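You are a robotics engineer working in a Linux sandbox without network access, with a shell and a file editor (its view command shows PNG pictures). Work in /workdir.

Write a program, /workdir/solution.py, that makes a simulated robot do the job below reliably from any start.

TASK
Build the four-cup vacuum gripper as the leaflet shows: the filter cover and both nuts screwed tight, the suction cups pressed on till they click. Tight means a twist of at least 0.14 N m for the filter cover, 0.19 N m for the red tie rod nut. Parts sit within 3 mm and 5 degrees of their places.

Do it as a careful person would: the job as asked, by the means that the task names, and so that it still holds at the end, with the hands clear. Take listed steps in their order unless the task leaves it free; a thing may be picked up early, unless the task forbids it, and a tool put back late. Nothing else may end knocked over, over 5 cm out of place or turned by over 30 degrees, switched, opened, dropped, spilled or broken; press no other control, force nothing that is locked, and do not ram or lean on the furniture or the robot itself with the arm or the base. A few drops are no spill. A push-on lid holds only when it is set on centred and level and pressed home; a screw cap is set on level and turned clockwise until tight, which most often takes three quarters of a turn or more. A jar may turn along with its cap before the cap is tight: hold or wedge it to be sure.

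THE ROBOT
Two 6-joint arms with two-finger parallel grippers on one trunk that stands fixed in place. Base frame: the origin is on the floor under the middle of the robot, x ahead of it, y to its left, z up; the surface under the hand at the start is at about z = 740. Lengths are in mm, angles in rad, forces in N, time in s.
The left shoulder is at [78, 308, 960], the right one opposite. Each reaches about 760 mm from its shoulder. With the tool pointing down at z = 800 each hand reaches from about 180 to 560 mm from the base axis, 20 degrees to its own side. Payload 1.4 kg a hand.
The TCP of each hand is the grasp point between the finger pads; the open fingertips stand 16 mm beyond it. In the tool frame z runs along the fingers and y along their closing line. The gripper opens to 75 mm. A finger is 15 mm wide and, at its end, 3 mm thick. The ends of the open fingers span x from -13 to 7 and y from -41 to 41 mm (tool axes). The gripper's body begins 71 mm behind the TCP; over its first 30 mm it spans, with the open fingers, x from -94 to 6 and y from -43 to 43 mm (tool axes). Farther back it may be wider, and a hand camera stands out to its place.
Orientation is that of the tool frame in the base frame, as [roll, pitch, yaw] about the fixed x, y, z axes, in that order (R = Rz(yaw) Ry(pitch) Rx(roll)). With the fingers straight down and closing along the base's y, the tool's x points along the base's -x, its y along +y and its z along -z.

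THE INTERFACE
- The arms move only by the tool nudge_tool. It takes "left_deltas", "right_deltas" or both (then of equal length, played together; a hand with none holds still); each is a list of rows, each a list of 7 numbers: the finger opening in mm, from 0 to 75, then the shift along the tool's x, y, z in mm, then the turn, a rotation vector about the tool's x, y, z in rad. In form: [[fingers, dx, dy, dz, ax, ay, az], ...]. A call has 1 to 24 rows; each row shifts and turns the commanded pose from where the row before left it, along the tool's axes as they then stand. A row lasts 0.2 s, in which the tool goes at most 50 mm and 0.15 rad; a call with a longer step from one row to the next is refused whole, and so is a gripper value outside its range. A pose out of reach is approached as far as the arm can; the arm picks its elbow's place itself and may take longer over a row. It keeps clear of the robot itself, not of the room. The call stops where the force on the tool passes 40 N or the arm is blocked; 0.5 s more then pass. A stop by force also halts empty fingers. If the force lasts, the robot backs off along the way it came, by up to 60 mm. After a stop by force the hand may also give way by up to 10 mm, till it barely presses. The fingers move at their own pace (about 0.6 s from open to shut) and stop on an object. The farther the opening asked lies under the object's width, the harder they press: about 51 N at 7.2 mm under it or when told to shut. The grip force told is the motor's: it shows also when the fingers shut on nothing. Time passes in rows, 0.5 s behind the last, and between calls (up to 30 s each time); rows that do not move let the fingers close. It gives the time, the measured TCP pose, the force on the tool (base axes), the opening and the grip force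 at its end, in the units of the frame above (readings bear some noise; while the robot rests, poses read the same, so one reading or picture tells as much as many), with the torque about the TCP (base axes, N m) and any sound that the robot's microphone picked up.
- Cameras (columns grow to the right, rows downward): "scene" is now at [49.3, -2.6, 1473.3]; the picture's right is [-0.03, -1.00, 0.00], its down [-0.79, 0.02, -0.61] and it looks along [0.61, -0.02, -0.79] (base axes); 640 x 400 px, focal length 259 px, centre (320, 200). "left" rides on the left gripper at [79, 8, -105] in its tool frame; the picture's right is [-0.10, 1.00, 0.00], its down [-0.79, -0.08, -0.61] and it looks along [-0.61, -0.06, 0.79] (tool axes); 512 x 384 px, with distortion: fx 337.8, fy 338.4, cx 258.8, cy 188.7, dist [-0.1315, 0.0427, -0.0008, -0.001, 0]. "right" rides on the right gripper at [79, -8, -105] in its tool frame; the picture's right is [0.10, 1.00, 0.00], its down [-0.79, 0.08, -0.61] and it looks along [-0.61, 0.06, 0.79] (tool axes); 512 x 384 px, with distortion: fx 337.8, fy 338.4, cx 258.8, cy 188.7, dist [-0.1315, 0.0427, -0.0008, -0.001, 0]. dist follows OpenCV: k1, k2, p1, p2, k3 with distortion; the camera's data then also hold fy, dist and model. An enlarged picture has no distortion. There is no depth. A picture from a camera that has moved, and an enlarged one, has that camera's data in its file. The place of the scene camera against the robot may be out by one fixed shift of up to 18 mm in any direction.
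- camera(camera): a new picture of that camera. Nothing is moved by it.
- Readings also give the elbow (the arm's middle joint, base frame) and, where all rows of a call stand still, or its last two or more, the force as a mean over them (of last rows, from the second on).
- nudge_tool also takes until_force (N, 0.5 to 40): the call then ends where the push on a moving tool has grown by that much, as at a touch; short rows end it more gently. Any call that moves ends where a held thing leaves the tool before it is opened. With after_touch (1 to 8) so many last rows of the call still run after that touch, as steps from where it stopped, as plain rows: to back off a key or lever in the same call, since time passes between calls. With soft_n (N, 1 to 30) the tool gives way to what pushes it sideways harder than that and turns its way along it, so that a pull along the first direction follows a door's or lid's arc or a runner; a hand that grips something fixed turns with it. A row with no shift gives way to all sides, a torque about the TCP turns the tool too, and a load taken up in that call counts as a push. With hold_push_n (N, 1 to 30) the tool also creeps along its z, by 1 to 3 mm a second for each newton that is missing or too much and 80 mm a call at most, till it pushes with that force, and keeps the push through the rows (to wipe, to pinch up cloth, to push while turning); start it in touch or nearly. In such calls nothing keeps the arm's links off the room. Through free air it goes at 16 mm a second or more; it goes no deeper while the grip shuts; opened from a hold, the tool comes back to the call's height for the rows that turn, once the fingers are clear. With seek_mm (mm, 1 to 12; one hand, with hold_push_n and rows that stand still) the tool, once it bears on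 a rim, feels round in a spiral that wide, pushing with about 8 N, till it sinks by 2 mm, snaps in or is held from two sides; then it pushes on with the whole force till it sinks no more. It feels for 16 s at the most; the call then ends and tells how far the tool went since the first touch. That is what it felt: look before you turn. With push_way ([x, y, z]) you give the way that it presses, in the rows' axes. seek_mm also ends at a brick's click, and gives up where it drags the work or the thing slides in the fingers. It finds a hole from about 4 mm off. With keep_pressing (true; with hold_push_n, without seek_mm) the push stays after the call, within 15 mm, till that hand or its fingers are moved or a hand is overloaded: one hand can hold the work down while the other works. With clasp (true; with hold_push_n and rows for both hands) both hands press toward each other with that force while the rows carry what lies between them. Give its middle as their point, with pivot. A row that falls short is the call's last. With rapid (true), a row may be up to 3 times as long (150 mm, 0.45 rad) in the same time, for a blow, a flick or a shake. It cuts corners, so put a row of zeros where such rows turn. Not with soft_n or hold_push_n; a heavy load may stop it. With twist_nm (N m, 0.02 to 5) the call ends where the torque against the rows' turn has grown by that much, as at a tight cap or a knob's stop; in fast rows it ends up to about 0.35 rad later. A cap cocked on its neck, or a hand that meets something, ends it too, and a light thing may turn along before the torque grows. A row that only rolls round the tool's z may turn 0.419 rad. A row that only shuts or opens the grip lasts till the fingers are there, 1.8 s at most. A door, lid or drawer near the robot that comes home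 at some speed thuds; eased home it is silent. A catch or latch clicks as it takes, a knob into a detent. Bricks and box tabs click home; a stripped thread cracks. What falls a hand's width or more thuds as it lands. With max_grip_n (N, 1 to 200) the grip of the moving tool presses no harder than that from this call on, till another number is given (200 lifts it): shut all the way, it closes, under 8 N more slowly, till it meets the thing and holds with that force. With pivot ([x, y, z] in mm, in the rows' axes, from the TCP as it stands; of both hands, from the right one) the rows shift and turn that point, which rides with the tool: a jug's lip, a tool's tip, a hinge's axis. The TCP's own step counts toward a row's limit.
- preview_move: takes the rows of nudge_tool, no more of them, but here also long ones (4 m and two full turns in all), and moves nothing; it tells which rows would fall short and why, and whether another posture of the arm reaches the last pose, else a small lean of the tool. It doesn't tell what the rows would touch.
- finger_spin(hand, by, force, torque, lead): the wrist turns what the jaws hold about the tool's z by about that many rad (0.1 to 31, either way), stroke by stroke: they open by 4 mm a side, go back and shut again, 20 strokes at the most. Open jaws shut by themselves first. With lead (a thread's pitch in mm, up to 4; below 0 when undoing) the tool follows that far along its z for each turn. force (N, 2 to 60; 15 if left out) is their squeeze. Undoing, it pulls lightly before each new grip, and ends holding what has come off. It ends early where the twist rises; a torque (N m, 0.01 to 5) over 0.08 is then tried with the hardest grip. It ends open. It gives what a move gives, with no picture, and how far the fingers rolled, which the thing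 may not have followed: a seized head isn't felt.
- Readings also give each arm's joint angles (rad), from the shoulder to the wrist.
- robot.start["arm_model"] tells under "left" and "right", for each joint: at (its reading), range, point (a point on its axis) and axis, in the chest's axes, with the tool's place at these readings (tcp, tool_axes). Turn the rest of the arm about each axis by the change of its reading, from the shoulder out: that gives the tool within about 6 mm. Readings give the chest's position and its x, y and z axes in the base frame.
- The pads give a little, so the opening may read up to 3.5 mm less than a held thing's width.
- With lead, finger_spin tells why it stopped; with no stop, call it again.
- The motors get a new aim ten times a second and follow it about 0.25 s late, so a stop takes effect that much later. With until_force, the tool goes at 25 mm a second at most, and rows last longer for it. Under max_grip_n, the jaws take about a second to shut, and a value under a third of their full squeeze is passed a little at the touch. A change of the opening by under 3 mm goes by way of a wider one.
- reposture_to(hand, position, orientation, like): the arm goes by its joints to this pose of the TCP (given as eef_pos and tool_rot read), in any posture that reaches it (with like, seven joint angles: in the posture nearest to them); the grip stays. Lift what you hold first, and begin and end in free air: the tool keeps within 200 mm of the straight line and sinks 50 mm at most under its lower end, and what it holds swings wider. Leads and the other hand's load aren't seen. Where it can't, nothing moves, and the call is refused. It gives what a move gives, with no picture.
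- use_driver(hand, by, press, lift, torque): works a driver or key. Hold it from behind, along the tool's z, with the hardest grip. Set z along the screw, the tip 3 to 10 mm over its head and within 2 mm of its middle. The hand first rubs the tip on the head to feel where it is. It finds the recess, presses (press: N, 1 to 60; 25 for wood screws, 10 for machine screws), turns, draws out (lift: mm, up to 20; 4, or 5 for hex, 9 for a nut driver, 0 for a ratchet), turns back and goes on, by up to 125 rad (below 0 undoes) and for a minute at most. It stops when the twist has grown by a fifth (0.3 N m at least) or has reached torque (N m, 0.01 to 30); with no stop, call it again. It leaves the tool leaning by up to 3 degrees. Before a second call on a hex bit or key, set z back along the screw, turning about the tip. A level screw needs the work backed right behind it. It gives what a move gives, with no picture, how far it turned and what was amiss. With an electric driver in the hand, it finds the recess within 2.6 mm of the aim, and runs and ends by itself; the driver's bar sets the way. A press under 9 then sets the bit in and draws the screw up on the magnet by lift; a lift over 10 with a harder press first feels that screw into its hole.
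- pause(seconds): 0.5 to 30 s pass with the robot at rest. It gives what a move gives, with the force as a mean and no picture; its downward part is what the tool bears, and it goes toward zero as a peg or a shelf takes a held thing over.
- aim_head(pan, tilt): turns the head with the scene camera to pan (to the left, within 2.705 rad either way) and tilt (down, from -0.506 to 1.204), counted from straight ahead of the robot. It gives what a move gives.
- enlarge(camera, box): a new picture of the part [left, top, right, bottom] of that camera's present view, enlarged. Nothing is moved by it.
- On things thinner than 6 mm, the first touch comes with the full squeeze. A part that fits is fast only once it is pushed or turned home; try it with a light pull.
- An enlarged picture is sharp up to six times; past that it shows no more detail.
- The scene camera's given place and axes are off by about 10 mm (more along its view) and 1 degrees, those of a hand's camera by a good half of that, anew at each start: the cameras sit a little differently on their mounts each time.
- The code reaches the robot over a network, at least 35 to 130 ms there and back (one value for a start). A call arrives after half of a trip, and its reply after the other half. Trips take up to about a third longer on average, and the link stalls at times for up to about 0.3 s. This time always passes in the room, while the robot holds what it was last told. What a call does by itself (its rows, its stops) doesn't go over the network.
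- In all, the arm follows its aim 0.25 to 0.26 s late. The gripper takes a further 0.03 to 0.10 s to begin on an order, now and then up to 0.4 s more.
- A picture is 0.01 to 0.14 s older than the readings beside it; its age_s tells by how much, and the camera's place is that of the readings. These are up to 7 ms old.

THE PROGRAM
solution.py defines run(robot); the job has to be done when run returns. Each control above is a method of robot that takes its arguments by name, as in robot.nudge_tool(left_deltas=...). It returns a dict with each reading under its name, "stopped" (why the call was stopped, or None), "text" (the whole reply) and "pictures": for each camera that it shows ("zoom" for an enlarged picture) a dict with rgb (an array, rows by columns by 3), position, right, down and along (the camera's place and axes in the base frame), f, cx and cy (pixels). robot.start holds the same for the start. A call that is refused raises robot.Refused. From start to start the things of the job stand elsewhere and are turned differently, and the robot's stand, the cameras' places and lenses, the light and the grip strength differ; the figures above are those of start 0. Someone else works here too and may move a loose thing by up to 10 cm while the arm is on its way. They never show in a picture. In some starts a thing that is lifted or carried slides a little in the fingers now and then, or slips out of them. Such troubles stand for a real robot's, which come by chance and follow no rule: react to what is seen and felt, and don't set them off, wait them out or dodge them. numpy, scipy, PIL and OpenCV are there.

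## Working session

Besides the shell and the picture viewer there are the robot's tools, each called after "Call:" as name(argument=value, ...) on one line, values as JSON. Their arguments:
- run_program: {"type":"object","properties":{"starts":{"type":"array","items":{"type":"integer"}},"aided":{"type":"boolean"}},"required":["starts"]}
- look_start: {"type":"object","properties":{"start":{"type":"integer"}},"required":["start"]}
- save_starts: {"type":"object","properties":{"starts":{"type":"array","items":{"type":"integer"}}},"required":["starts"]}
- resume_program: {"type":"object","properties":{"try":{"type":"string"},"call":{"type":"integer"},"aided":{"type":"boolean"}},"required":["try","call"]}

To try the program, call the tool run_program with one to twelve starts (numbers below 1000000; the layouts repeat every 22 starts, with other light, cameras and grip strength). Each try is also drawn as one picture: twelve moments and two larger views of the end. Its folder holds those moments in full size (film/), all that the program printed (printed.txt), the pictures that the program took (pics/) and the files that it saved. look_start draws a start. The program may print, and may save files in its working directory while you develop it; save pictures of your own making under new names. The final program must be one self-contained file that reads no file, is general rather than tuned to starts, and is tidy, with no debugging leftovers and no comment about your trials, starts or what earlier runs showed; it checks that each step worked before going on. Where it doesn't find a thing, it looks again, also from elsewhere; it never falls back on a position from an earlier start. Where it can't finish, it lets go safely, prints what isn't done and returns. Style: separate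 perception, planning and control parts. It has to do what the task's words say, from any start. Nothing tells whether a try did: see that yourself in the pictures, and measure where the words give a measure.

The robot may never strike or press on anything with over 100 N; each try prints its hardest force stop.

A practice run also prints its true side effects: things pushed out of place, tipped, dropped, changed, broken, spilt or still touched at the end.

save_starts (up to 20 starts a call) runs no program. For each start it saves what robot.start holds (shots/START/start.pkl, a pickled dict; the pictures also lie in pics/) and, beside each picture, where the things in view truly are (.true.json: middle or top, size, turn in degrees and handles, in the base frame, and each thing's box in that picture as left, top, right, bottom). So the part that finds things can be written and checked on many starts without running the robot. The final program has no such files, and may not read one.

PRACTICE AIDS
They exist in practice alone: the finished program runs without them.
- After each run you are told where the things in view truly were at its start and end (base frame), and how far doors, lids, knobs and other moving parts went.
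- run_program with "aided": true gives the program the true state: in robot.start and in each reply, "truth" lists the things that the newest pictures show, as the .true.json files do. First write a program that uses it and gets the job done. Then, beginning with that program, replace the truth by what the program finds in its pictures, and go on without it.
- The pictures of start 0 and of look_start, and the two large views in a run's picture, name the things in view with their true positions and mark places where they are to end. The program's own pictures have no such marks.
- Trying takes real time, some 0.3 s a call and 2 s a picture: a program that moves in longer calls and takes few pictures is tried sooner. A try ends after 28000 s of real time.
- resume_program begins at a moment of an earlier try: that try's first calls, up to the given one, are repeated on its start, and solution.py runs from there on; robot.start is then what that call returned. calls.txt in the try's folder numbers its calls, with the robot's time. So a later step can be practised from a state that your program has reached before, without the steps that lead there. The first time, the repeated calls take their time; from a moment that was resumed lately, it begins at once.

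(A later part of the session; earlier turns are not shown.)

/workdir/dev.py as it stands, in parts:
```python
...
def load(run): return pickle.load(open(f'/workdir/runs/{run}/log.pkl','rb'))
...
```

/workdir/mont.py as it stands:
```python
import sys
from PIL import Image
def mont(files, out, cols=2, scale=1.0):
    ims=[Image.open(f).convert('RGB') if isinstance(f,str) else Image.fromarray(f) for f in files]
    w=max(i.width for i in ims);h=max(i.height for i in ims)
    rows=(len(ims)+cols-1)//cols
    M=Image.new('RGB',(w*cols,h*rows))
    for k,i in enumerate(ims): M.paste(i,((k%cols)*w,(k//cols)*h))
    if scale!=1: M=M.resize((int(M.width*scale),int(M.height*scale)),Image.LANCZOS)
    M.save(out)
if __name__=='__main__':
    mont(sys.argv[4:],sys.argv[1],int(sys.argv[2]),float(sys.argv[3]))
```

```bash
cd /workdir && cat src/j_job.py
```

```text
# ======================================================================================
# Control: getting ready, and handling the parts
# ======================================================================================

HOVER = 40.0
SEARCH_POINTS = [vec(x, y, TABLE_Z) for x in (650, 480, 310) for y in (-300, -80, 140, -520, 360, 560)]


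class Handler:
    """Looks at the table, and takes and leaves things with either arm."""

    def __init__(self, robot):
        self.rig, self.world, self.grips_in_use, self.setbacks = Rig(robot), World(), [], 0
        self.arms = {hand: Arm(self.rig, hand) for hand in SIDE}
        self.models = {hand: arm.model for hand, arm in self.arms.items()}

    def planner(self, *without):
        return Planner(self.world, self.models, self.world.things(*without))

    def go(self, arm, q):
        """Brings an arm to some joint readings by a way that is clear, with the other arm out of that way."""
        for other in self.arms.values():
            if other is not arm:
                self.park(other)
        self.travel(arm, q)

    def travel(self, arm, q):
        load = arm.load.pose(box_surface(*arm.load.shape.box_corners[[0, -1]], 15)) if arm.load else NO_LOAD
        legs = self.planner().route(arm.hand, arm.q, q, max(arm.opening, arm.width), load)
        if legs is None:
            raise Setback('no clear way for the arm was found')
        stopped = arm.travel([corner for leg in legs if leg for corner in leg + leg[-1:]], 0.7 if arm.load else 1.0)
        if stopped:
            raise Setback(f'the arm was stopped on its way: {stopped}')

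    def park(self, arm):
        if self.world.table is None:
            arm.travel([arm.parking])
        elif not arm.parked:
            self.travel(arm, arm.parking)

    def survey(self):
        """Finds everything on the table anew."""
        for arm in self.arms.values():
            self.park(arm)
        self.rig.call('aim_head', pan=0.0, tilt=1.0)
        view = self.world.read(*self.rig.scan_table())
        overview(self, view)  #dev

    def search(self, kind):
        """Looks for a part of which none is known, from the head and then through the hands' cameras."""
        self.survey()
        for point in SEARCH_POINTS:
            if self.world.parts(kind):
                return
            arm = min(self.arms.values(), key=lambda arm: norm(point - shoulder(arm.hand)))
            for q in viewpoints(self.planner(), arm.hand, [point], 1):
                arm.opening = 75.0
                self.go(arm, q)
                view = self.take_bearing(arm)
                self.world.add_round_parts(view, 1.0)
                shot(self, arm, view, self.world.bodies(), [], 'search')  #dev
        if not self.world.parts(kind):
            raise Setback(f'no {kind.name} is to be seen')

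    def get_ready(self):
        """Finds the things on the table, and by the large ones where the hands truly are."""
        world = self.world = World()
        self.survey()
        before = world.boards + [world.assembly]
        for arm in self.arms.values():
            self.calibrate(arm)
        self.survey()
        for old, new in zip(before, world.boards + [world.assembly]):
            if norm(old.middle - new.middle) > 4 or abs(math.sin(old.pose.yaw - new.pose.yaw)) > 0.04:
                raise Setback(f'the {old.kind.name} has been moved')

    def calibrate(self, arm):
        """Learns where a hand and its camera truly are, from views of the flange and the nearer board."""
        flange = self.world.assembly.pose.p
        board = min((board.pose.p for board in self.world.boards), key=lambda p: norm(p - shoulder(arm.hand)))
        arm.model.forget()
        arm.opening = 75.0
        for landmarks in ([flange], [(flange + board) / 2, board]):
            for q in viewpoints(self.planner(), arm.hand, landmarks, 5):
                self.go(arm, q)
                if not arm.model.seat_weight.any():
                    self.find_fingers(arm)
                self.take_bearing(arm)
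        say('calibrated', len(arm.model.sightings), np.array([norm(m) for m in arm.model.misfits()]))  #dev
        if len(arm.model.sightings) < 5 or not arm.model.seat_weight.any():
            raise Setback(f'the {arm.hand} camera does not recognise the table')

    def find_fingers(self, arm):
        shots = []
        for opening in (20.0, 75.0):
            arm.grip(opening)
            shots.append((arm.look().picture, arm.width))
        seat, information, support = locate_fingers(shots[::-1], arm.model.mount)
        if support > 0.7:
            arm.model.learn_seat(seat, information)

    def take_bearing(self, arm):
        """Improves the model of an arm from what its camera sees now, and gives that view."""
        world, view = self.world, arm.look()
        if not arm.model.sightings:
            arm.balance = table_balance(view, TABLE_POINTS)
            view = View(view.picture, view.pose, arm.balance, view.screens)
        fit = locate_camera(view, world.bodies(world.leaflet), [world.leaflet.body], len(arm.model.sightings) < 5)
        if fit.support > 0.62:
            arm.model.learn(arm.q, view.pose, fit.information)
        view.pose = arm.model.camera(arm.q)
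        return view

    def sight(self, arm, thing):
        """A thing at the pose where the hand's camera finds it, close to where it was thought to be."""
        view = arm.look(thing.pose(thing.shape.box_corners), 256)
        sighting = sight_part(view, thing, self.world)
        shot(self, arm, view, [sighting.thing.body], self.world.bodies(thing), 'sight')  #dev
        say('sight', thing.kind.name, round(sighting.fit.support, 2), round(float(sighting.share), 2), tw(thing.pose, sighting.thing.pose), versus(sighting.thing))  #dev
        if sighting.fit.support < (0.35 if sighting.share > 0.22 else 0.5):
            self.world.forget(thing)
            raise Setback(f'the {thing.kind.name} is not where it was')
        return self.world.replace(thing, sighting.thing)

    def take(self, thing, grip):
        """Picks a thing up with the grip that comes closest to the planned one, unless a close look calls for a new plan."""
        arm, kind = self.arms[grip.hand], thing.kind
        arm.opening = grip.opening
        self.go(arm, arm.joints(grip.pose.shifted(HOVER * UP)))
        thing = self.sight(arm, thing)
        grip = self.planner(thing).grip_like(grip, thing)
        if grip is None:
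            return False
        arm.opening = grip.opening
        top = thing.pose(thing.shape.extremes)[:, 2].max() if kind.round else 0.0
        clear = max(6.0, top + 3 - grip.pose((0, 0, 16))[2])
        arm.descend(grip.pose, (clear + 6, clear, 0))
        say('at grip', tw(arm.pose, grip.pose))  #dev
        arm.grip(0.0, max_grip_n=kind.squeeze)
        arm.load, arm.hold = pinched(grip.thing.at(arm.pose.inv() * grip.thing.pose), grip.place), grip
        self.world.remove(thing)
        if abs(arm.width - grip.place[1]) > 4:
            say('width', arm.width, grip.place[1])  #dev
            self.let_go(arm, grip.opening)
            raise Setback(f'the fingers missed the {kind.name}')
        arm.move(arm.pose.shifted(HOVER * UP), 7, -kind.weight)
        self.inspect(arm)
        return True

    def check_hold(self, arm):
        if arm.width < arm.hold.place[1] - 8:
            kind, arm.load = arm.load.kind, None
            raise Setback(f'the {kind.name} has slipped out of the fingers')

    def inspect(self, arm):
        """Finds how the load lies in the fingers; tells whether it was recognised, less strictly with each setback."""
        held = arm.held
        view = arm.look(held.pose(held.shape.box_corners), 170)
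        self.check_hold(arm)
        pose, support = sight_load(view, held, arm.pose, self.world.bodies())
        arm.load = held.at(arm.pose.inv() * pose)
        shot(self, arm, view, [arm.held.body], [], 'load')  #dev
        pad = Pose(None, arm.hold.place[0] * UP)  #dev
        say('load', round(support, 2), tw(arm.pose.inv() * held.pose * pad, arm.load.pose * pad), 'at', (arm.load.pose * pad).p, arm.width, versus(arm.held))  #dev
        return support > held.kind.clearness * (1 - 0.12 * self.setbacks)

    def let_go(self, arm, opening, rise=HOVER):
        arm.grip(min(75.0, opening))
        arm.load = None
        arm.move(arm.pose.shifted(rise * UP), 8, 0.0)

    def put_down(self, arm, grip):
        """Leaves the load on the table, as near to the resting pose of the planned grip as the hand allows."""
        self.go(arm, arm.joints(grip.pose.shifted(25 * UP)))
        self.inspect(arm)
        pose, rise = self.planner().leaving_pose(arm.load, grip)
        say('put down', rise)  #dev
        arm.descend(pose.shifted(max(0.0, rise - 1.5) * UP), (11, 5))
        arm.move(pose.shifted((-2 if rise < 1.5 else rise - 1.5) * UP))
        arm.relax()
        rest = arm.held
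        self.let_go(arm, grip.opening)
        return self.sight(arm, self.world.add(settled(rest, grip.thing)))

    def fetch(self, things, goals_of):
        """Takes one of some things of a kind, by way of stopovers if need be, with a grip that suits one of
        the goals that a planner is asked for. Gives the arm and the grip of that goal."""
        world, kind = self.world, things[0].kind
        for _ in range(10):
            planner = self.planner(*things * (not kind.round))
            goals = goals_of(planner)
            leg = planner.transfer(things, goals)
            drag = kind in HOLE_TOP and goals and (leg is None or leg[0] > 3.2) and planner.drag(things[0])
            if drag:
                things = [self.pull_closer(things[0], *drag)]
                continue
            if leg is None:
                self.make_room(things, bool(goals))
                continue
            _, thing, taking, leaving = leg
            arm, last = self.arms[taking.hand], any(leaving is goal[0] for goal in goals)
            self.grips_in_use = [taking, leaving]
            say('PLAN', kind.name, thing.middle, desc(taking), '>', desc(leaving), round(leg[0], 1), 'final' if last else 'stop')  #dev
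            if not self.take(thing, taking):
                things = [world.assembly if kind is FLANGE else world.loose[-1]]
            elif last:
                return arm, leaving
            else:
                things = [self.put_down(arm, leaving)]
        raise Setback(f'the {kind.name} could not be brought into the right grip')

    def pull_closer(self, bar, drag, hand, start):
        """Sets the shut fingers into an end hole of a bar and draws it over the table; gives it as it then lies."""
        arm = self.arms[hand]
        say('PLAN', 'DRAG', bar.middle, hand, drag.hole, drag.stroke, start.axis, drag.bars[-1].middle, round(drag.bars[-1].pose.yaw / RAD), 0, 'drag')  #dev
        arm.opening = 50.0
        self.go(arm, arm.joints(start.shifted(HOVER * UP)))
        seen = self.sight(arm, bar)
        start = start.shifted(seen.pose(drag.hole) - bar.pose(drag.hole))
        self.world.forget(seen)
        arm.grip(0.0, max_grip_n=20.0)
        arm.descend(start, (15, 6))
        arm.move(start.shifted(-3 * UP), push=2.5)
        arm.move(start.shifted(drag.stroke - 3 * UP), 8, onward=True)
        arm.relax()
        arm.move(arm.pose.shifted(HOVER * UP))
        self.world.loose.append(drag.bars[-1])
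        self.survey()
        return self.world.parts(bar.kind)[0]

    def set_aside(self, thing):
        self.put_down(*self.fetch([thing], lambda planner: planner.resting_goals(thing.kind)))

    def make_room(self, things, seat_is_free):
        """Sets aside a part that keeps the hand from some things, or from the assembly."""
        hindrance = self.planner().hindrance(things if seat_is_free else [self.world.assembly])
        say('HINDRANCE', hindrance and (hindrance.kind.name, hindrance.middle))  #dev
        if hindrance is None:
            raise Setback(f'no way was found to handle the {things[0].kind.name}')
        self.set_aside(hindrance)

    def free_hands(self):
        """Puts down whatever a hand still holds."""
        for arm in self.arms.values():
            if arm.load:
                arm.grip(0.0)
                if arm.width < arm.hold.place[1] - 8:
                    arm.load = None
                else:
                    self.grips_in_use = [onward_costs(self.planner().resting_goals(arm.load.kind))(arm.hold)[1] or arm.hold]
                    self.put_down(arm, *self.grips_in_use)


def pinched(load, place):
    """A load as the closing fingers leave it: midway between them and square to their pads."""
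    if not load.kind.round and place != FLANGE_NECK:
        point, across = load.pose((load.pose.inv()(PAD)[0], 0, place[0])), load.pose.R[:, 1]
        turn = turn_onto(across, vec(0, math.copysign(1, across[1]), 0))
    else:
        point, turn = load.pose(place[0] * UP), turn_onto(load.pose.axis, load.pose.axis * (1, 0, 1))
    return load.at(load.pose.turned_about(turn, point).shifted((0, -point[1], 0)))


def settled(thing, planned):
    """A thing that has been let go near a planned resting pose, as it comes to rest."""
    pose = Pose(turn_onto(thing.pose.axis, planned.pose.axis) @ thing.pose.R, planned.pose.p)
    return thing.at(pose.shifted((thing.middle - pose(thing.shape.middle)) * (1, 1, 0)))
```

```bash
cd /workdir && cat src/k_build.py
```

```text
# ======================================================================================
# Control: the steps of the leaflet
# ======================================================================================

ATTEMPTS, MOST_TRIES, MOST_STROKES = 7, 9, 90
SEEN, HIGHEST_SEAT = 0.47, 3.5

# Feeling round for a mouth tilts these parts in the fingers, so it comes after so many plain tries, or never.
PLAIN_TRIES = {CARRIER: 2, KEEPER: 4, SPRING: MOST_TRIES, PLUNGER: MOST_TRIES}


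class Builder(Handler):
    """Puts the parts in their places one after the other."""

    def __init__(self, robot):
        super().__init__(robot)
        self.to_do = list(SLOTS)

    def build(self):
        self.persist(self.get_ready)
        checkpoint(self, 'ready')  #dev
        self.persist(self.set_up_flange)
        self.fill_slots()

    def fill_slots(self):
        while self.to_do:
            checkpoint(self, f'before {self.to_do[0].kind.name} {self.to_do[0].at[0]}')  #dev
            self.persist(lambda: self.place(self.to_do[0]))
            if self.to_do[0].kind.torque:
                checkpoint(self, f'screw {self.to_do[0].kind.name}')  #dev
                self.persist(lambda: self.screw(self.to_do[0]))
            del self.to_do[0]
        checkpoint(self, 'end')  #dev

    def persist(self, step):
        """Does a step; after a setback it frees the hands, looks at the table and does it again in another way."""
        for self.setbacks in range(ATTEMPTS):
            try:
                if self.setbacks:
                    self.free_hands()
                    self.survey()
                return step()
            except Setback as setback:
                say('SETBACK', setback)  #dev
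                print(f'Setback: {setback}.')
                self.world.failed_grips += self.grips_in_use
                self.grips_in_use = []
        raise Impasse

    def set_up_flange(self):
        """Stands the flange where the hands can screw on it, after clearing that place."""
        world, world.site = self.world, None
        _, site, in_the_way = min(building_sites(world, self.models), key=lambda site: site[0], default=(None,) * 3)
        if site is None:
            raise Setback('there is no room to build in')
        say('SITE', site.pose.p, round(site.pose.yaw / RAD), [part.kind.name for part in in_the_way])  #dev
        world.site = site.pose
        for part in in_the_way:
            if part in world.loose:
                self.set_aside(part)
        flange = self.put_down(*self.fetch([world.assembly], lambda planner: planner.seating_goals(site)))
        if norm(flange.pose.p - site.pose.p) > 12:
            raise Setback('the flange does not stand where it should')

    def find_assembly(self, arm, view=None):
        """Brings the pose of the assembly up to date with what a hand's camera sees."""
        assembly, view = self.world.assembly, view or arm.look()
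        others = self.world.bodies(assembly) + ([arm.held.body] if arm.load else [])
        fit = sight_assembly(view, assembly, others)
        shot(self, arm, view, [(assembly.shape, fit.motion * assembly.pose)], others, 'assembly')  #dev
        say('assembly', round(fit.support, 2), fit.count, tw(assembly.pose, fit.motion * assembly.pose), versus(assembly.at(fit.motion * assembly.pose)))  #dev
        if fit.support < 0.42:
            raise Setback('the flange is not where it was')
        self.world.replace(assembly, assembly.at(fit.motion * assembly.pose))
        return fit.motion * assembly.pose

    def height_over_seat(self, arm, slot):
        """How far over its seat a part that has been let go is seen, or None if it is not there."""
        view = arm.look()
        frame = self.find_assembly(arm, view)
        height, support = sight_height(view, self.world, frame, slot)
        seated = Thing(slot.kind, frame * Pose(None, slot.at))  #dev
        shot(self, arm, view, [(seated.shape, seated.pose.shifted(height * UP))], [(self.world.assembly_without(slot).shape, frame)], 'verify')  #dev
        say('VERIFY', slot.kind.name, round(height, 1), round(support, 2), versus(seated))  #dev
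        if slot.kind.torque and support > SEEN:
            self.world.fill(slot, max(height, 0.0))
        return height if support > SEEN else None

    def place(self, slot):
        """Fetches a part and joins it to the assembly. Where it is not seen in its place, the fingers feel for it and take it back."""
        world, kind, clear = self.world, slot.kind, max(HOVER, slot.depth - 20)
        if not world.parts(kind):
            self.search(kind)
        arm, grip = self.fetch(world.parts(kind), lambda planner: planner.seating_goals(world.seat(slot), slot.depth))
        for attempt in range(3):
            over = self.insert(arm, slot, grip)
            left_at, load, width = arm.pose, arm.load, arm.width
            world.fill(slot, max(0.0, over) if kind.torque else 0.0)
            self.let_go(arm, grip.opening, clear)
            height = self.height_over_seat(arm, slot)
            sunk = bool(slot.spring) and height is not None and height < -slot.rim / 2
            if kind.torque or (slot.captive if height is None else height < HIGHEST_SEAT and not sunk):
                return
            arm.descend(left_at.shifted(sunk * (3 - slot.rim - over) * UP), (20, 10, 0))
            arm.grip(0.0, max_grip_n=kind.squeeze)
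            say('TAKE BACK', arm.width, width)  #dev
            felt = abs(arm.width - width) < 1.2
            if not felt or attempt and height is None:
                self.let_go(arm, grip.opening, clear)
                if felt or slot.captive:
                    return
                world.vacate(slot)
                raise Setback(f'the {kind.name} has not stayed in its place')
            world.vacate(slot)
            arm.load = load
            arm.move(arm.pose.shifted((slot.depth + (1 + sunk) * slot.rim + 30) * UP), 5, -kind.weight)
            if sunk:
                world.vacate(slot.spring)
                self.to_do.insert(0, slot.spring)
                raise Setback('a spring has come off')
        raise Setback(f'the {kind.name} does not stay in its place')

    def insert(self, arm, slot, grip):
        """Slides the load into its place, starts it on its thread or presses it on; gives how far it is from its seat.
        After a miss the hand draws well back, looks again and tries where the mouth is now likeliest."""
        kind, misses = slot.kind, []
        join = self.start_thread if kind.torque else self.press_on if kind is CUP else self.slide_in
        self.hover(arm, slot, grip)
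        for attempt in range(MOST_TRIES):
            seated = self.line_up(arm, slot, grip)
            aim = seated.shifted(next_offset(misses))
            arm.descend(aim.shifted(slot.depth * UP), [slot.rim + 5] * bool(slot.rim) + [9, 5.5, 2.5])
            say('before', aim.p - seated.p, tw(seated.shifted(slot.depth * UP), arm.pose))  #dev
            misses.append(arm.pose.p - seated.p)
            joined = join(arm, slot, grip, aim, attempt >= PLAIN_TRIES.get(kind, 0))
            self.check_hold(arm)
            arm.relax()
            if joined:
                return arm.pose.p[2] - seated.p[2]
            above = seated.shifted((slot.depth + slot.rim + 14) * UP)
            arm.move(arm.pose.shifted((above.p[2] + 16 - arm.pose.p[2]) * UP), 5, -kind.weight)
            if kind.round:
                arm.move(above)
            else:
                self.hover(arm, slot, grip)
        raise Setback(f'the {kind.name} does not go into its place')

    def hover(self, arm, slot, grip):
        """Brings the load over its place; a bar stays aside, where it does not hide the assembly."""
        height = slot.depth + slot.rim
        if slot.kind.round:
            self.go(arm, arm.joints(grip.pose.shifted((height + 30) * UP)))
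            arm.move(seating_pose(arm.load, slot, self.find_assembly(arm), grip.pose).shifted((height + 14) * UP))
        else:
            asides = [grip.pose.shifted(grip.pose.R @ (50, side, 0) * (1, 1, 0) + (height + 45) * UP) for side in (-55, 55)]
            self.go(arm, max((arm.model.joints(pose) for pose in asides), key=joint_slack))

    def line_up(self, arm, slot, grip):
        """Looks at the assembly and the load, and gives the tool pose that seats it."""
        frame = self.find_assembly(arm)
        recognised = self.inspect(arm)
        seated = seating_pose(arm.load, slot, frame, grip.pose)
        if not recognised or angle_between(seated.axis, grip.pose.axis) > 15 * RAD:
            raise Setback(f'the {slot.kind.name} does not lie in the fingers as it should')
        if not slot.kind.round:
            arm.move(seated.shifted((slot.depth + 25) * UP), 10)
        return seated

    def slide_in(self, arm, slot, grip, seated, may_seek):
        """Lowers the load into the mouth of its place and slides it down."""
        def left_to_go():
            return arm.pose.p[2] - seated.p[2]

        arm.move(seated.shifted((slot.depth - (8.5 if slot.kind is SPRING else 7)) * UP), 2)
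        say('  tap', tw(seated.shifted(slot.depth * UP), arm.pose), arm.read('wrist_force'))  #dev
        if may_seek and left_to_go() > slot.depth - 4.3:
            arm.seek(3.0)
            say('  seek', tw(seated.shifted(slot.depth * UP), arm.pose), arm.read('wrist_force'), first_line(self))  #dev
        if left_to_go() > slot.depth - 4.3:
            return False
        rise = self.planner().rise(arm.hand, seated, grip.opening)
        rise = min(rise, slot.kind.free_fall) if rise > 2 else 0.0
        arm.move(Pose(seated.R, (*arm.pose.p[:2], seated.p[2] + rise)), 6, 0.0 if rise else 1.5)
        if left_to_go() > rise + 2.5:
            arm.press(7.0)
        say('  SHORT', slot.kind.name, round(rise, 1), tw(seated, arm.pose), arm.read('wrist_force'))  #dev
        return left_to_go() < rise + HIGHEST_SEAT

    def turning_grips(self, arm, slot):
        world = self.world
        planner = Planner(world, self.models, world.things(world.assembly) + [world.assembly_without(slot)])
        return planner.turning_range(world.seat(slot), arm.hand)

    def start_thread(self, arm, slot, grip, seated, may_seek):
        """Sets the load on its thread, gives it a first turn and tries with a light pull whether it has taken."""
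        arm.move(seated.shifted((slot.depth - 8) * UP), 2)
        say('  tap', tw(seated, arm.pose), arm.read('wrist_force'))  #dev
        if may_seek and arm.pose.p[2] - seated.p[2] > slot.depth - 0.7:
            arm.seek(2.5)
            say('  seek', tw(seated, arm.pose), arm.read('wrist_force'), first_line(self))  #dev
        arm.move(Pose(seated.R, arm.pose.p), push=0.0)
        span = max(3, len(self.turning_grips(arm, slot)) - 1) * DIRECTIONS[1]
        arm.roll(arm.pose.turned_about(rot_z(-span), arm.held.pose.p), 0.08, 4.0)
        say('  turned', round(span / RAD), tw(seated, arm.pose), arm.read('wrist_force'), arm.twist, first_line(self))  #dev
        arm.relax()
        low = arm.pose
        arm.move(low.shifted(7 * UP))
        lifted = arm.pose.p[2] - low.p[2]
        say('  pull', tw(low, arm.pose), arm.read('wrist_force'))  #dev
        arm.move(low, onward=True)
        return lifted < 2.5

    def press_on(self, arm, slot, grip, seated, may_seek):
        """Sets a cup on its stud and, if that has entered it, presses till it clicks; not on if the hand is pushed aslant."""
        snaps = self.rig.snaps
        arm.move(seated.shifted((slot.depth - 8) * UP), 2)
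        say('  tap', tw(seated, arm.pose), arm.read('wrist_force'), first_line(self))  #dev
        if self.rig.snaps == snaps and arm.pose.p[2] - seated.p[2] < slot.depth - 1.2:
            arm.seek(2.5)
            say('  seek', tw(seated, arm.pose), arm.read('wrist_force'), first_line(self))  #dev
            for push in (8, 12, 16):
                if self.rig.snaps == snaps and angle_between(arm.pose.axis, seated.axis) < 2 * RAD and norm(arm.pose.p - seated.p) < 7:
                    arm.press(push)
                    say('  press', push, tw(seated, arm.pose), arm.read('wrist_force'), arm.width, first_line(self))  #dev
        return self.rig.snaps > snaps

    def regrip(self, arm, slot, squeeze):
        """Grips a part on its thread at the start of a stroke; gives its axis point and the angle of the stroke."""
        for _ in range(2):
            run = self.turning_grips(arm, slot)
            if len(run) < 3:
                raise Setback(f'the hand has no room to turn the {slot.kind.name}')
            if norm(arm.pose.twist_to(run[0].pose)[:3]) > 25:
                self.go(arm, arm.joints(run[0].pose.shifted(HOVER * UP)))
                self.find_assembly(arm)
        arm.roll(run[0].pose, 0.13, 0.0)
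        seat = self.world.seat(slot).pose.p
        self.height_over_seat(arm, slot)
        shift = (self.world.seat(slot).pose.p - seat) * (1, 1, 0)
        if norm(arm.pose.p - run[0].pose.p - shift) > 1.5:
            arm.move(run[0].pose.shifted(shift))
        arm.grip(0.0, max_grip_n=squeeze)
        if abs(arm.width - slot.kind.grip[1]) > 4:
            self.let_go(arm, slot.kind.grip[1] + 11)
            raise Setback(f'the fingers missed the {slot.kind.name}')
        return arm.pose(PAD), (len(run) - 1) * DIRECTIONS[1]

    def screw(self, slot):
        """Turns a part down its thread with the hand that has the longer stroke, and tightens it once it resists."""
        arm = max(self.arms.values(), key=lambda arm: len(self.turning_grips(arm, slot)) - 1.5 * arm.parked)
        resists, push, doubts, arm.opening = False, 9.0, 0, slot.kind.grip[1] + 11
        for _ in range(MOST_STROKES):
            axis, span = self.regrip(arm, slot, 45.0 if resists else 15.0)
            start, tight = arm.pose, False
            if resists:
                twist = self.tighten(arm, slot, [start.turned_about(rot_z(-angle), axis) for angle in np.arange(0.07, span, 0.07)], push)
                resists, tight = twist > 0.12, twist > 1.35 * slot.kind.torque
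                push = min(push + 4 * resists, 21.0)
            else:
                resists = arm.roll(start.turned_about(rot_z(-span), axis), 0.1, 2.5, twist_nm=0.1) or arm.twist > 0.12
                say('stroke', round(span / RAD), tw(start, arm.pose), arm.twist, first_line(self))  #dev
            arm.relax()
            arm.grip(slot.kind.grip[1] + 11)
            if tight:
                self.let_go(arm, arm.opening)
                height, doubts = self.height_over_seat(arm, slot), doubts + 1
                if doubts > 2 or height is not None and height < HIGHEST_SEAT - 0.5:
                    self.world.fill(slot)
                    return
        self.let_go(arm, arm.opening)
        raise Setback(f'the {slot.kind.name} does not get tight')

    def tighten(self, arm, slot, poses, push):
        """Turns in small steps, pressing down so that the flange stays put; gives the twist that was reached."""
        arm.press(push)
        twists = []
        for pose in poses:
            arm.play([arm.joints(pose)] * 2, onward=True)
            twists.append(arm.twist)
            if np.mean(twists[-3:]) > slot.kind.torque + 0.11 or np.sum(np.greater(twists, 0.16)) > 5:
                break
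        say('TIGHTEN', push, np.array(twists), tw(poses[len(twists) - 1], arm.pose), first_line(self))  #dev
        return np.mean(twists[-3:])

    def finish(self):
        """Leaves both hands empty and clear, and tells what is not done."""
        def clear_away():
            self.free_hands()
            for arm in self.arms.values():
                self.park(arm)

        try:
            self.persist(clear_away)
        except Impasse:
            print('The hands could not be parked.')
        left = [slot.kind.name for slot in self.to_do]
        print('Not done: ' + ', '.join(left) + '.' if left else 'The vacuum gripper is built.')


def seating_pose(load, slot, frame, near):
    """The tool pose, turned no more than need be from a given one, that has a load in its place."""
    held = near * load.pose
    if slot.kind.round:
        R = turn_onto(held.axis, frame.axis) @ held.R
    else:
        R = max((frame.R, frame.R @ rot_z(math.pi)), key=lambda R: R[:, 0] @ held.R[:, 0])
    return Pose(R, frame(slot.at)) * load.pose.inv()


def next_offset(misses, reach=1.2):
    """The level offset from an estimated place that is best tried next, when those before did not come within reach of it."""
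    grid = np.array([(x, y, 0) for x in np.linspace(-5, 5, 41) for y in np.linspace(-5, 5, 41)])
    belief = (1 + (grid ** 2).sum(1) / 6) ** -3
    for miss in misses:
        belief *= 0.3 + 0.7 * ramp(np.linalg.norm((grid - miss)[:, :2], axis=1), reach - 0.4, reach + 0.4)
    return grid[np.argmax((cdist(grid, grid) < reach) @ belief)]


def run(robot):
    builder = Builder(robot)
    try:
        builder.build()
    except Impasse:
        print('This step has failed too often.')
    builder.finish()
```

```bash
cd /workdir && cat exp/hooks.py tmp/mock.py tmp/scan.py tmp/lev.py tmp/ed.py mk.sh rs.sh py; ls; ls tmp | tr '\n' ' '
```

```text
# ---------------- development hooks ----------------
import pickle, time, base64, zlib
np.set_printoptions(precision=2, suppress=True, linewidth=200)
_LOG = open('log.txt', 'a')
CALLS = [0]
NOW = [0.0]
TRUTH = []
def say(*a):
    print(f'[{CALLS[0]} {NOW[0]:.0f}s]', *a, file=_LOG, flush=True)
_call = Rig.call
LIMIT = [3600]
def _logged(self, name, **k):
    if NOW[0] > LIMIT[0]:
        LIMIT[0] += 150; say('TIME LIMIT'); raise Impasse
    try:
        r = _call(self, name, **k)
    except Setback as e:
        CALLS[0] += 1; say('REFUSED', name, e); raise
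    CALLS[0] += 1; NOW[0] = r.get('time_s', NOW[0])
    for t in r.get('truth', []) if name in ('enlarge', 'camera') else []: TRUTH.append((CALLS[0], t))
    if name not in ('enlarge', 'camera'):
        opts = {a: b for a, b in k.items() if 'deltas' not in a}
        h = 'left' if 'left_deltas' in k or k.get('hand') == 'left' else 'right'
        lines = [l for l in r['text'].split('\n') if l and 'joints allow' not in l and not l.startswith(('left_', 'right_', 'time_s', 'chest', 'head pan'))]
        if h + '_eef_pos' in r:
            print(f'[{CALLS[0]} {NOW[0]:.1f}]', name[:5], h[0], len(k.get(h + '_deltas', [])), opts or '', 'p', r[h + '_eef_pos'], 'F', r.get(h + '_mean force', r[h + '_wrist_force']), 'T', r[h + '_ft_torque'],
                  'w', r[h + '_grip_width'], r[h + '_finger_force'], lines or '', file=open('moves.txt', 'a'))
    return r
Rig.call = _logged
KINDS = {k.name: k for k in BOARDS + [LEAFLET, FLANGE, CARRIER, KEEPER] + list(ROUND_KINDS)}
def _p(p): return (p.R, p.p)
def _t(t): return t and (t.kind.name, _p(t.pose))
def _T(t): return t and Thing(KINDS[t[0]], Pose(*t[1]))
def state_of(job):
    w = job.world
    return dict(calls=CALLS[0], site=w.site and _p(w.site), close=[t in w.seen_close for t in w.loose], table=(_p(w.table.frame), w.table.half), scene=_p(w.scene_pose), things=[_t(t) for t in w.boards + [w.leaflet, w.assembly] + w.loose], filled=[SLOTS.index(s) for s in w.filled], over=list(w.filled.values()),
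                arms={h: dict(values=a.model.values, sightings=[(q, _p(s), W) for q, s, W in a.model.sightings], seat=(_p(a.model.seat_seen), a.model.seat_weight),
                              push=a.push, hold=a.hold and (_t(a.hold.thing), a.hold.hand, (a.hold.channel[1], 0, 0, 0.0, a.hold.place), _p(a.hold.pose), a.hold.opening, a.hold.cost), balance=a.balance, opening=a.opening, load=_t(a.load), lens={k: v for k, v in a.lens.items() if k != 'rgb'}) for h, a in job.arms.items()})
def restore_world(w, d):
    w.table = Table.__new__(Table); w.table.frame, w.table.half = Pose(*d['table'][0]), d['table'][1]; w.scene_pose = Pose(*d['scene'])
    T = [_T(t) for t in d['things']]; w.boards, w.leaflet, w.assembly, w.loose = T[:2], T[2], T[3], T[4:]
    w.site = d.get('site') and Pose(*d['site']); w.seen_close = [t for t, c in zip(w.loose, d.get('close', [])) if c]
    for k, h in zip(d['filled'], d.get('over', [0.0] * 20)): w.fill(SLOTS[k], h)
    return w
def restore_model(m, a):
    m.adopt(a['values']); m.sightings = [(q, Pose(*s), W) for q, s, W in a['sightings']]; m.seat_seen, m.seat_weight = Pose(*a['seat'][0]), a['seat'][1]
    return m
def resumed(cls, robot, blob):
    d = pickle.loads(zlib.decompress(base64.b64decode(blob)))
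    if 'left_eef_pos' not in robot.start:
        robot.start = robot.pause(seconds=0.5); d['calls'] += 1
    robot.start = dict(robot.start, pictures={h: d['arms'][h]['lens'] for h in SIDE})
    job = cls(robot); restore_world(job.world, d); CALLS[0] = d['calls']; job.to_do = SLOTS[len(job.world.filled):]
    for h, a in d['arms'].items():
        arm = job.arms[h]; restore_model(arm.model, a); arm.balance, arm.opening, arm.load = a['balance'], a['opening'], _T(a['load']); arm.push = a.get('push', 0.0); h = a.get('hold'); arm.hold = h and Grip(_T(h[0]), h[1], Hold(*h[2]), Pose(*h[3]), h[4], h[5])
    return job
def checkpoint(job, label):
    pickle.dump(state_of(job), open(f'state_{CALLS[0]:04d}.pkl', 'wb')); say('CHECKPOINT', label)
def shot(job, arm, view, bodies, others, label):
    im = (255 * np.clip(view.rgb / np.percentile(view.rgb, 99.5), 0, 1) ** .8).astype(np.uint8); im = cv2.resize(im, None, fx=2, fy=2, interpolation=cv2.INTER_CUBIC)
    if bodies:
        for p in (Outline(view, bodies, others, 3).pixels + .5) * 2 - .5: im[int(round(p[1])), int(round(p[0]))] = (255, 0, 255)
    cv2.imwrite(f'v{CALLS[0]:04d}_{label}.jpg', im[..., ::-1], [1, 88])
    pickle.dump(dict(state=state_of(job), hand=arm.hand, q=arm.q, width=arm.width, picture=view.picture, pose=_p(view.pose)), open(f'v{CALLS[0]:04d}_{label}.pkl', 'wb'))
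def tw(a, b):
    t = a.twist_to(b); return f'{t[:3].round(2)} {(t[3:] / RAD).round(1)}'
def truth(*names):
    return [(t['name'][-7:], t['centre'], t['yaw'], t['tilt'], t['foot_top_z']) for c, t in TRUTH if c == CALLS[0] and any(n in t['name'] for n in names)]
def desc(g): return f"{g.hand[0]}{g.channel[1] or ''} dir{round(azimuth(-g.pose.R[:,0])/RAD)} lean{round(slant_of(g.pose.R.T@UP)/RAD)} sl{round(g.slant/RAD)} op{g.opening:.0f}"
def first_line(job): return job.rig.reading['text'].split('time_s')[0].strip().replace('\n', ' | ')[:230]
def versus(thing):
    key = {'carrier bar': 'carrier', 'keeper bar': 'keeper', 'filter element': 'element'}.get(thing.kind.name, thing.kind.name.split()[-1])
    m = thing.pose(thing.kind.shape.middle)
    c = [t for k, t in TRUTH if k == CALLS[0] and key in t['name'] and (key != 'cup' or 'suction' in t['name'])]
    if not c: return ''
    t = min(c, key=lambda t: norm(vec(*t['centre']) - m))
    return f"TRUE{(vec(*t['centre']) - m).round(1)} tilt{t['tilt']} yaw{t['yaw']}"
def overview(job, view):
    im = (255 * np.clip(view.rgb / np.percentile(view.rgb, 99.5), 0, 1) ** .8).astype(np.uint8)
    for p in Outline(view, job.world.bodies(), (), 3).pixels: im[int(round(p[1])), int(round(p[0]))] = (255, 0, 255)
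    cv2.imwrite(f'v{CALLS[0]:04d}_scan.jpg', im[..., ::-1], [1, 88])
    pic = dict(view.picture, rgb=view.picture['rgb'].astype(np.float16))
    pickle.dump(dict(state=state_of(job), picture=pic), open(f'v{CALLS[0]:04d}_scan.pkl', 'wb'))
    w = job.world; say('SURVEY missing', [(k.name, w.missing(k)) for k in ROUND_KINDS + (CARRIER, KEEPER) if w.missing(k)], versus(w.assembly))
import dev, sys, time, traceback
from dev import *
from tmp.scan import load_world
G=dev.__dict__; LOG=[]
def desc(g): return f"{g.hand[0]}{g.channel[1] or ''} d{round(azimuth(-g.pose.R[:,0])/RAD)} l{round(slant_of(g.pose.R.T@UP)/RAD)} s{round(g.slant/RAD)} o{g.opening:.0f}"
G.update(say=lambda *a: LOG.append(' '.join(map(str,a))) if a[0] in ('PLAN','SETBACK','HINDRANCE','SITE','BAD') else None, shot=lambda *a:None, checkpoint=lambda *a:None, tw=lambda *a:'', versus=lambda *a:'', first_line=lambda *a:'', desc=desc, overview=lambda *a:None)
say=G['say']
class Fake:
    class Refused(Exception): pass
    def __init__(s):
        s.t=0; s.n=0; s.pose={h:tool_pose(h,vec(0.1,0.3,1.5,1.3,1.57,0.1)) for h in SIDE}; s.start=s.reply(); s.start['pictures']={h:None for h in SIDE}
    def reply(s):
        r=dict(stopped=None,text='')
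        for h,p in s.pose.items():
            r.update({h+'_eef_pos':p.p,h+'_tool_rot':Rotation.from_matrix(p.R).as_euler('xyz'),h+'_wrist_force':[0,0,0],h+'_ft_torque':[0,0,0],h+'_joint angles':[0]*7})
        return r
    def nudge_tool(s,**k):
        h='left' if 'left_deltas' in k else 'right'; rows=k[h+'_deltas']; s.t+=.6+.2*len(rows); s.n+=1; worst=9
        for r in rows:
            if norm(r[1:4])>50 or norm(r[4:])>.15 or not 0<=r[0]<=75: raise s.Refused(str(np.round(r,2)))
            s.pose[h]=s.pose[h]*Pose(rot(r[4:]),r[1:4]); worst=min(worst,joint_slack(joints_for(h,s.pose[h].R,s.pose[h].p)))
        if worst<-0.05: say('BAD','slack',round(worst,2),traceback.extract_stack()[-5].name,traceback.extract_stack()[-6].name)
        return s.reply()
G['giving']=lambda *a: np.zeros(6)
Arm.width=property(lambda a: a.opening if a.opening>0 else a.fake)
Arm.twist=property(lambda a: 0.4)
class Mock(Builder):
    def survey(s):
        for arm in s.arms.values(): s.park(arm)
        s.world.carried=False
    def get_ready(s): s.survey()
    def search(s,kind):
        say('BAD','search',kind.name); s.world.loose.append(Thing(kind,Pose(None,(685,-268,740))))
    def sight(s,arm,thing): s.rig.robot.n+=7; return s.world.replace(thing,thing.at(thing.pose))
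    def take(s,thing,grip): s.arms[grip.hand].fake=grip.place[1]; return super().take(thing,grip)
    def inspect(s,arm): s.rig.robot.n+=7; return True
    def press_on(s,*a): super().press_on(*a); return True
    def find_assembly(s,arm,view=None): s.rig.robot.n+=7; return s.world.assembly.pose
    def height_over_seat(s,arm,slot):
        s.rig.robot.n+=7
        if slot.kind.torque: s.world.fill(slot,slot.depth-1)
        return 0.0
    def start_thread(s,*a): super().start_thread(*a); return True
    def regrip(s,arm,slot,squeeze): arm.fake=slot.kind.grip[1]; return super().regrip(arm,slot,squeeze)
import json
def setup(k):
    r=Fake(); b=Mock(r); b.world=w=load_world(k)
    T=json.load(open(glob.glob(f'/workdir/shots/{k}/pics/*scene*true.json')[0]))['things']
    A=[];B=[]
    for t in w.loose:
        if t.kind.round:
            c=min((vec(*x['centre']) for x in T),key=lambda c:norm(c-t.middle))
            if norm(c-t.middle)<32: A.append(c[:2]);B.append(t.middle[:2])
    M=cv2.estimateAffinePartial2D(np.array(A),np.array(B),ransacReprojThreshold=4)[0]; ang=math.atan2(M[1,0],M[0,0])
    for h,a in b.arms.items():
        v=ArmModel.USUAL.copy(); s=shoulder(h); c=vec(500,s[1]); v[6:8]=M[:,:2]@c+M[:,2]-(rot_z(ang)[:2,:2]@(c-s[:2])+s[:2]); v[11]=ang; a.model.adopt(v)
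    return r,b
def mock(k,verbose=False):
    LOG.clear(); t0=time.time(); r,b=setup(k); G['print']=lambda *a:None
    try: b.build()
    except Impasse: pass
    except Exception: LOG.append('BAD '+traceback.format_exc()[-700:])
    b.finish()
    short=[l for l in LOG if not l.startswith('PLAN')]; plans=[l for l in LOG if l.startswith('PLAN')]
    print(k,'left',len(b.to_do),'sim',round(r.t),'cpu',round(time.time()-t0),'legs',len(plans),'maxcost',max(float(l.split()[-2]) for l in plans) if plans else None,'|',' | '.join(LOG if verbose else dict.fromkeys(short)).replace('| PLAN','\n   PLAN'),flush=True)
    return b
if __name__=='__main__':
    for k in sys.argv[1:]:
        if k!='-v': mock(int(k),'-v' in sys.argv)
from dev import *
def scan(k):
    f=glob.glob(f'/workdir/runs/01[12]_start{k}/scan.pkl')[0]; pic,R,p=pickle.load(open(f,'rb')); pic['rgb']=pic['rgb'].astype(np.float32); return pic,Pose(R,p)
KINDS={k.name:k for k in BOARDS+[LEAFLET,FLANGE,CARRIER,KEEPER]+list(ROUND_KINDS)}
def dump_world(w): return dict(table=w.table.__dict__,scene=w.scene_pose,things=[(t.kind.name,t.pose) for t in w.things()])
def load_world(k):
    d=pickle.load(open(f'/workdir/tmp/world{k}.pkl','rb')); w=World(); w.table=Table.__new__(Table); w.table.__dict__.update(d['table']); w.scene_pose=d['scene']
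    T=[Thing(KINDS[n],p) for n,p in d['things']]; w.boards,w.leaflet,w.assembly,w.loose=T[:2],T[2],T[3],T[4:]; return w
if __name__=='__main__':
    for k in map(int,sys.argv[1:]):
        t0=time.time(); w=World(); v=w.read(*scan(k)); pickle.dump(dump_world(w),open(f'tmp/world{k}.pkl','wb'))
        L=w.table.frame.inv()*w.leaflet.pose
        print(k,'%.0fs'%(time.time()-t0),'front',w.table.frame.p[:2].round(),round(w.table.half),'leaflet',L.p[:2].round(),round(L.yaw/RAD),[(kd.name,w.missing(kd)) for kd in ROUND_KINDS+(CARRIER,KEEPER) if w.missing(kd)],[(t.kind.name,'lying' if t.lying else 'inv') for t in w.loose if t.lying or t.inverted],flush=True)
        cv2.imwrite(f'tmp/scan{k}.jpg',draw(v,w.bodies())[...,::-1],[1,92])
import sys; sys.path.insert(0,'/workdir')
from dev import *
import json
from tmp.scan import scan
def cases():
    for k in range(20): yield f's{k}', k, lambda k=k: scan(k)
    for d in sorted(glob.glob('/workdir/runs/02[25]_start*')):
        def f(d=d):
            pic=pickle.load(open(sorted(glob.glob(d+'/v*_scan.pkl'))[0],'rb'))['picture']; pic['rgb']=pic['rgb'].astype(np.float32)
            j=json.load(open(sorted(glob.glob(d+'/pics/*_scene.json'))[1])); return pic,campose(j)
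        if glob.glob(d+'/v*_scan.pkl'): yield d.split('/')[-1], int(d.split('start')[-1])%22, f
def check(name,k,w):
    T=json.load(open(glob.glob(f'/workdir/shots/{k}/pics/*scene*true.json')[0]))['things']
    A=[];B=[]
    for t in w.loose:
        if t.kind.round:
            c=min((vec(*x['centre']) for x in T),key=lambda c:norm(c-t.middle))
            if norm(c-t.middle)<40: A.append(c[:2]);B.append(t.middle[:2])
    A=np.array(A);B=np.array(B); M=cv2.estimateAffinePartial2D(A,B,ransacReprojThreshold=4)[0]; s=np.hypot(M[0,0],M[1,0])
    r=np.linalg.norm(A@M[:,:2].T+M[:,2]-B,axis=1)
    return f'n {len(A)} scale {s:.4f} med {np.median(r):.1f} p80 {np.percentile(r,80):.1f}'
def wrong(k,w):
    T=json.load(open(glob.glob(f'/workdir/shots/{k}/pics/*scene*true.json')[0]))['things']; A=[];B=[]
    for t in w.loose:
        c=min((vec(*x['centre']) for x in T),key=lambda c:norm(c-t.middle))
        if t.kind.round and norm(c-t.middle)<40: A.append(c[:2]);B.append(t.middle[:2])
    M=cv2.estimateAffinePartial2D(np.array(A),np.array(B),ransacReprojThreshold=4)[0]; out=[]
    for x in T:
        key=[kd for kd in ROUND_KINDS if {'filter element':'element'}.get(kd.name,kd.name.split()[-1]) in x['name'] and (kd is not CUP or 'suction' in x['name'])]
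        if key:
            c=np.r_[M[:,:2]@x['centre'][:2]+M[:,2],x['centre'][2]]; d=min([c-t.middle for t in w.parts(key[0])]+[vec(999,0,0)],key=norm)
            if norm(d)>4: out.append(f'{key[0].name}{d.round()}')
    return out
if __name__=='__main__':
    part,parts=int(sys.argv[1]),int(sys.argv[2])
    for i,(name,k,f) in enumerate(cases()):
        if i%parts!=part or (sys.argv[3:] and name not in sys.argv[3:]): continue
        pic,pose=f(); t0=time.time(); w=World(); v=w.read(pic,pose); t=pose.twist_to(w.scene_pose)
        sup=[round(fit_edges([v],[x.body],w.bodies(x),(2,),pose_prior(.01,1e-4)).support,2) for x in w.boards+[w.assembly]]
        print(name,'%.0fs'%(time.time()-t0),t[2].round(1),(t[3:5]/RAD).round(2),sup,check(name,k,w),[(kd.name,w.missing(kd)) for kd in ROUND_KINDS+(CARRIER,KEEPER) if w.missing(kd)],wrong(k,w),flush=True)
def sub(f,a,b,n=1):
    s=open(f).read(); assert a in s,(f,a); open(f,'w').write(s.replace(a,b) if n==0 else s.replace(a,b,n))
def cut(f,a,b,new):
    s=open(f).read(); i=s.index(a); j=s.index(b,i) if b else len(s); open(f,'w').write(s[:i]+new+s[j:])
#!/bin/bash
cat "$@" > /workdir/solution.py
#!/bin/bash
# rs.sh state.pkl exp.py : builds a solution that resumes from a state
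cd /workdir; cat src/*.py exp/hooks.py > solution.py
python3 -c "
import sys,zlib,base64;print('BLOB=',repr(base64.b64encode(zlib.compress(open('$1','rb').read())).decode()))" >> solution.py
shift; cat "$@" >> solution.py
#!/bin/bash
cd /workdir; PYTHONPATH=/workdir:$PYTHONPATH OMP_NUM_THREADS=1 OPENBLAS_NUM_THREADS=1 exec python3 "$@"
__pycache__
dev.py
exp
log.txt
mk.sh
models0.py
mont.py
pics
py
rs.sh
runs
shapefit.py
shots
solution.py
src
start0
tmp
a.png a.py arm1.py b.png body.pkl cal2.py cal_007_start3.pkl cal_007_start5.pkl cal_007_start7.pkl cant.py det.py dims.py e1.py ed.py far.jpg fing.py fing2.py four.py greys.py hx.py hx2.py hx3.py inhand.py k1.py k2.py k3.py k4.py k5.py k6.py kin0.py kin1.py l0.txt l1.py l1.txt l2.py l9.py lev.py lev_new.txt lev_old.txt lg.sh lowloads.py ls.py m.png m1.py m1.txt m2.py m2.txt m3.py mock.py mv.sh o1.txt o2.txt o3.txt o5.txt o7.txt osc.py p1.py p2.py p3.py p4.py p5.py p6.py p7.py p8.py p9.py plan1.py plan2.py pv.py pv2.py r.png r14.png r9.png reg.py reload.py resight.py s0.png s1.png scan.py scan0.jpg scan1.jpg scan10.jpg scan11.jpg scan12.jpg scan13.jpg scan14.jpg scan15.jpg scan16.jpg scan17.jpg scan18.jpg scan19.jpg scan2.jpg scan3.jpg scan4.jpg scan5.jpg scan6.jpg scan7.jpg scan8.jpg scan9.jpg spr.py src_022 src_025 src_026 st.py stat1.py stat2.py stat3.py stat4.py stat5.py stat6.npy stat6.py stat7.py t1.py t2.py t3.py why.py world0.pkl world1.pkl world10.pkl world11.pkl world12.pkl world13.pkl world14.pkl world15.pkl world16.pkl world17.pkl world18.pkl world19.pkl world2.pkl world3.pkl world4.pkl world5.pkl world6.pkl world7.pkl world8.pkl world9.pkl z0.png z16.png 
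```

```bash
cd /workdir && ls shots/ | tr '\n' ' '; ls shots/21 shots/21/pics runs/026_start21 runs/026_start21/pics | head -60; cat dev.py; python3 -c "
import json,glob
d=json.load(open(glob.glob('shots/21/pics/*scene*true.json')[0]))
print([k for k in d]);
for t in d['things']: print(t['name'],t.get('centre'),t.get('yaw'),t.get('tilt'))
"
```

```text
0 1 10 11 12 13 14 15 16 17 18 19 2 20 21 3 4 43 5 6 65 7 8 9 runs/026_start21:
calls.txt
film
film.png
log.txt
moves.txt
pics
printed.txt
solution.py

runs/026_start21/pics:
000_left.json
000_left.png
000_right.json
000_right.png
000_scene.json
000_scene.png
005_scene.json
005_scene.png
006_zoom.json
006_zoom.png
007_zoom.json
007_zoom.png
008_zoom.json
008_zoom.png
009_zoom.json
009_zoom.png
010_zoom.json
010_zoom.png
011_zoom.json
011_zoom.png
012_zoom.json
012_zoom.png
013_zoom.json
013_zoom.png
014_zoom.json
014_zoom.png
015_zoom.json
015_zoom.png
016_zoom.json
016_zoom.png
017_zoom.json
017_zoom.png
018_zoom.json
018_zoom.png
019_zoom.json
019_zoom.png
020_zoom.json
020_zoom.png
025_scene.json
025_scene.png
026_zoom.json
026_zoom.png
027_zoom.json
027_zoom.png
028_zoom.json
028_zoom.png
029_zoom.json
029_zoom.png
030_zoom.json
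import sys,pickle,glob,os,time
import numpy as np
np.set_printoptions(precision=2,suppress=True,linewidth=200)
for _f in sorted(glob.glob('/workdir/src/*.py')):
    exec(compile(open(_f).read(),_f,'exec'),globals())
from mont import mont
def load(run): return pickle.load(open(f'/workdir/runs/{run}/log.pkl','rb'))
def readpose(r,h): return Pose(Rotation.from_euler('xyz', r[h+'_tool_rot']).as_matrix(), r[h+'_eef_pos'])
def readq(r,h): return np.delete(np.array(r[h+'_joint angles']),2)
def campose(p): return Pose(Rotation.from_matrix(np.c_[p['right'],p['down'],p['along']]).as_matrix(),p['position'])
def draw(view,bodies,others=(),z=1,g=.8,im=None,col=(255,0,255)):
    if im is None:
        im=(255*np.clip(view.rgb/np.percentile(view.rgb,99.5),0,1)**g).astype(np.uint8); im=cv2.resize(im,None,fx=z,fy=z,interpolation=cv2.INTER_CUBIC)
    if bodies:
        o=Outline(view,bodies,others,3)
        for p in (o.pixels+.5)*z-.5: im[int(round(p[1])),int(round(p[0]))]=col
    return im
import io
_h=open('/workdir/exp/hooks.py').read()
exec(_h[_h.index('KINDS = {'):_h.index('def resumed')])
def rec(f):
    d=pickle.load(open(f,'rb')); w=restore_world(World(),d['state']); a=d['state']['arms'][d['hand']]; m=restore_model(ArmModel(d['hand']),a)
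    v=View(d['picture'],Pose(*d['pose']),a['balance'],[(hand_shape(d['width'],0.7),m.mount.inv())])
    return w,m,v,d,_T(a['load'])
['time_s', 'things']
gripper flange [247.0, 421.0, 796.0] -52.0 0
filter element [317.0, 483.0, 753.0] -99.0 0
spacer tube [-2.0, 736.0, 770.0] -80.0 0
spacer tube [49.0, 660.0, 770.0] 57.0 0
carrier bar [319.0, 656.0, 758.0] -43.0 0
keeper bar [252.0, 633.0, 751.0] -40.0 3
coil spring [410.0, 127.0, 758.0] 15.0 0
cup plunger [433.0, 177.0, 778.0] -111.0 0
coil spring [410.0, 484.0, 750.0] 139.0 0
cup plunger [523.0, 407.0, 770.0] 135.0 0
coil spring [505.0, 20.0, 749.0] -131.0 90
cup plunger [576.0, 360.0, 770.0] -165.0 0
coil spring [778.0, 360.0, 750.0] -124.0 0
cup plunger [409.0, 413.0, 770.0] -117.0 0
filter cover [-77.0, 614.0, 760.0] 84.0 0
red tie rod nut [308.0, 270.0, 755.0] -23.0 0
```

View /workdir/shots/21/pics/000_scene.png

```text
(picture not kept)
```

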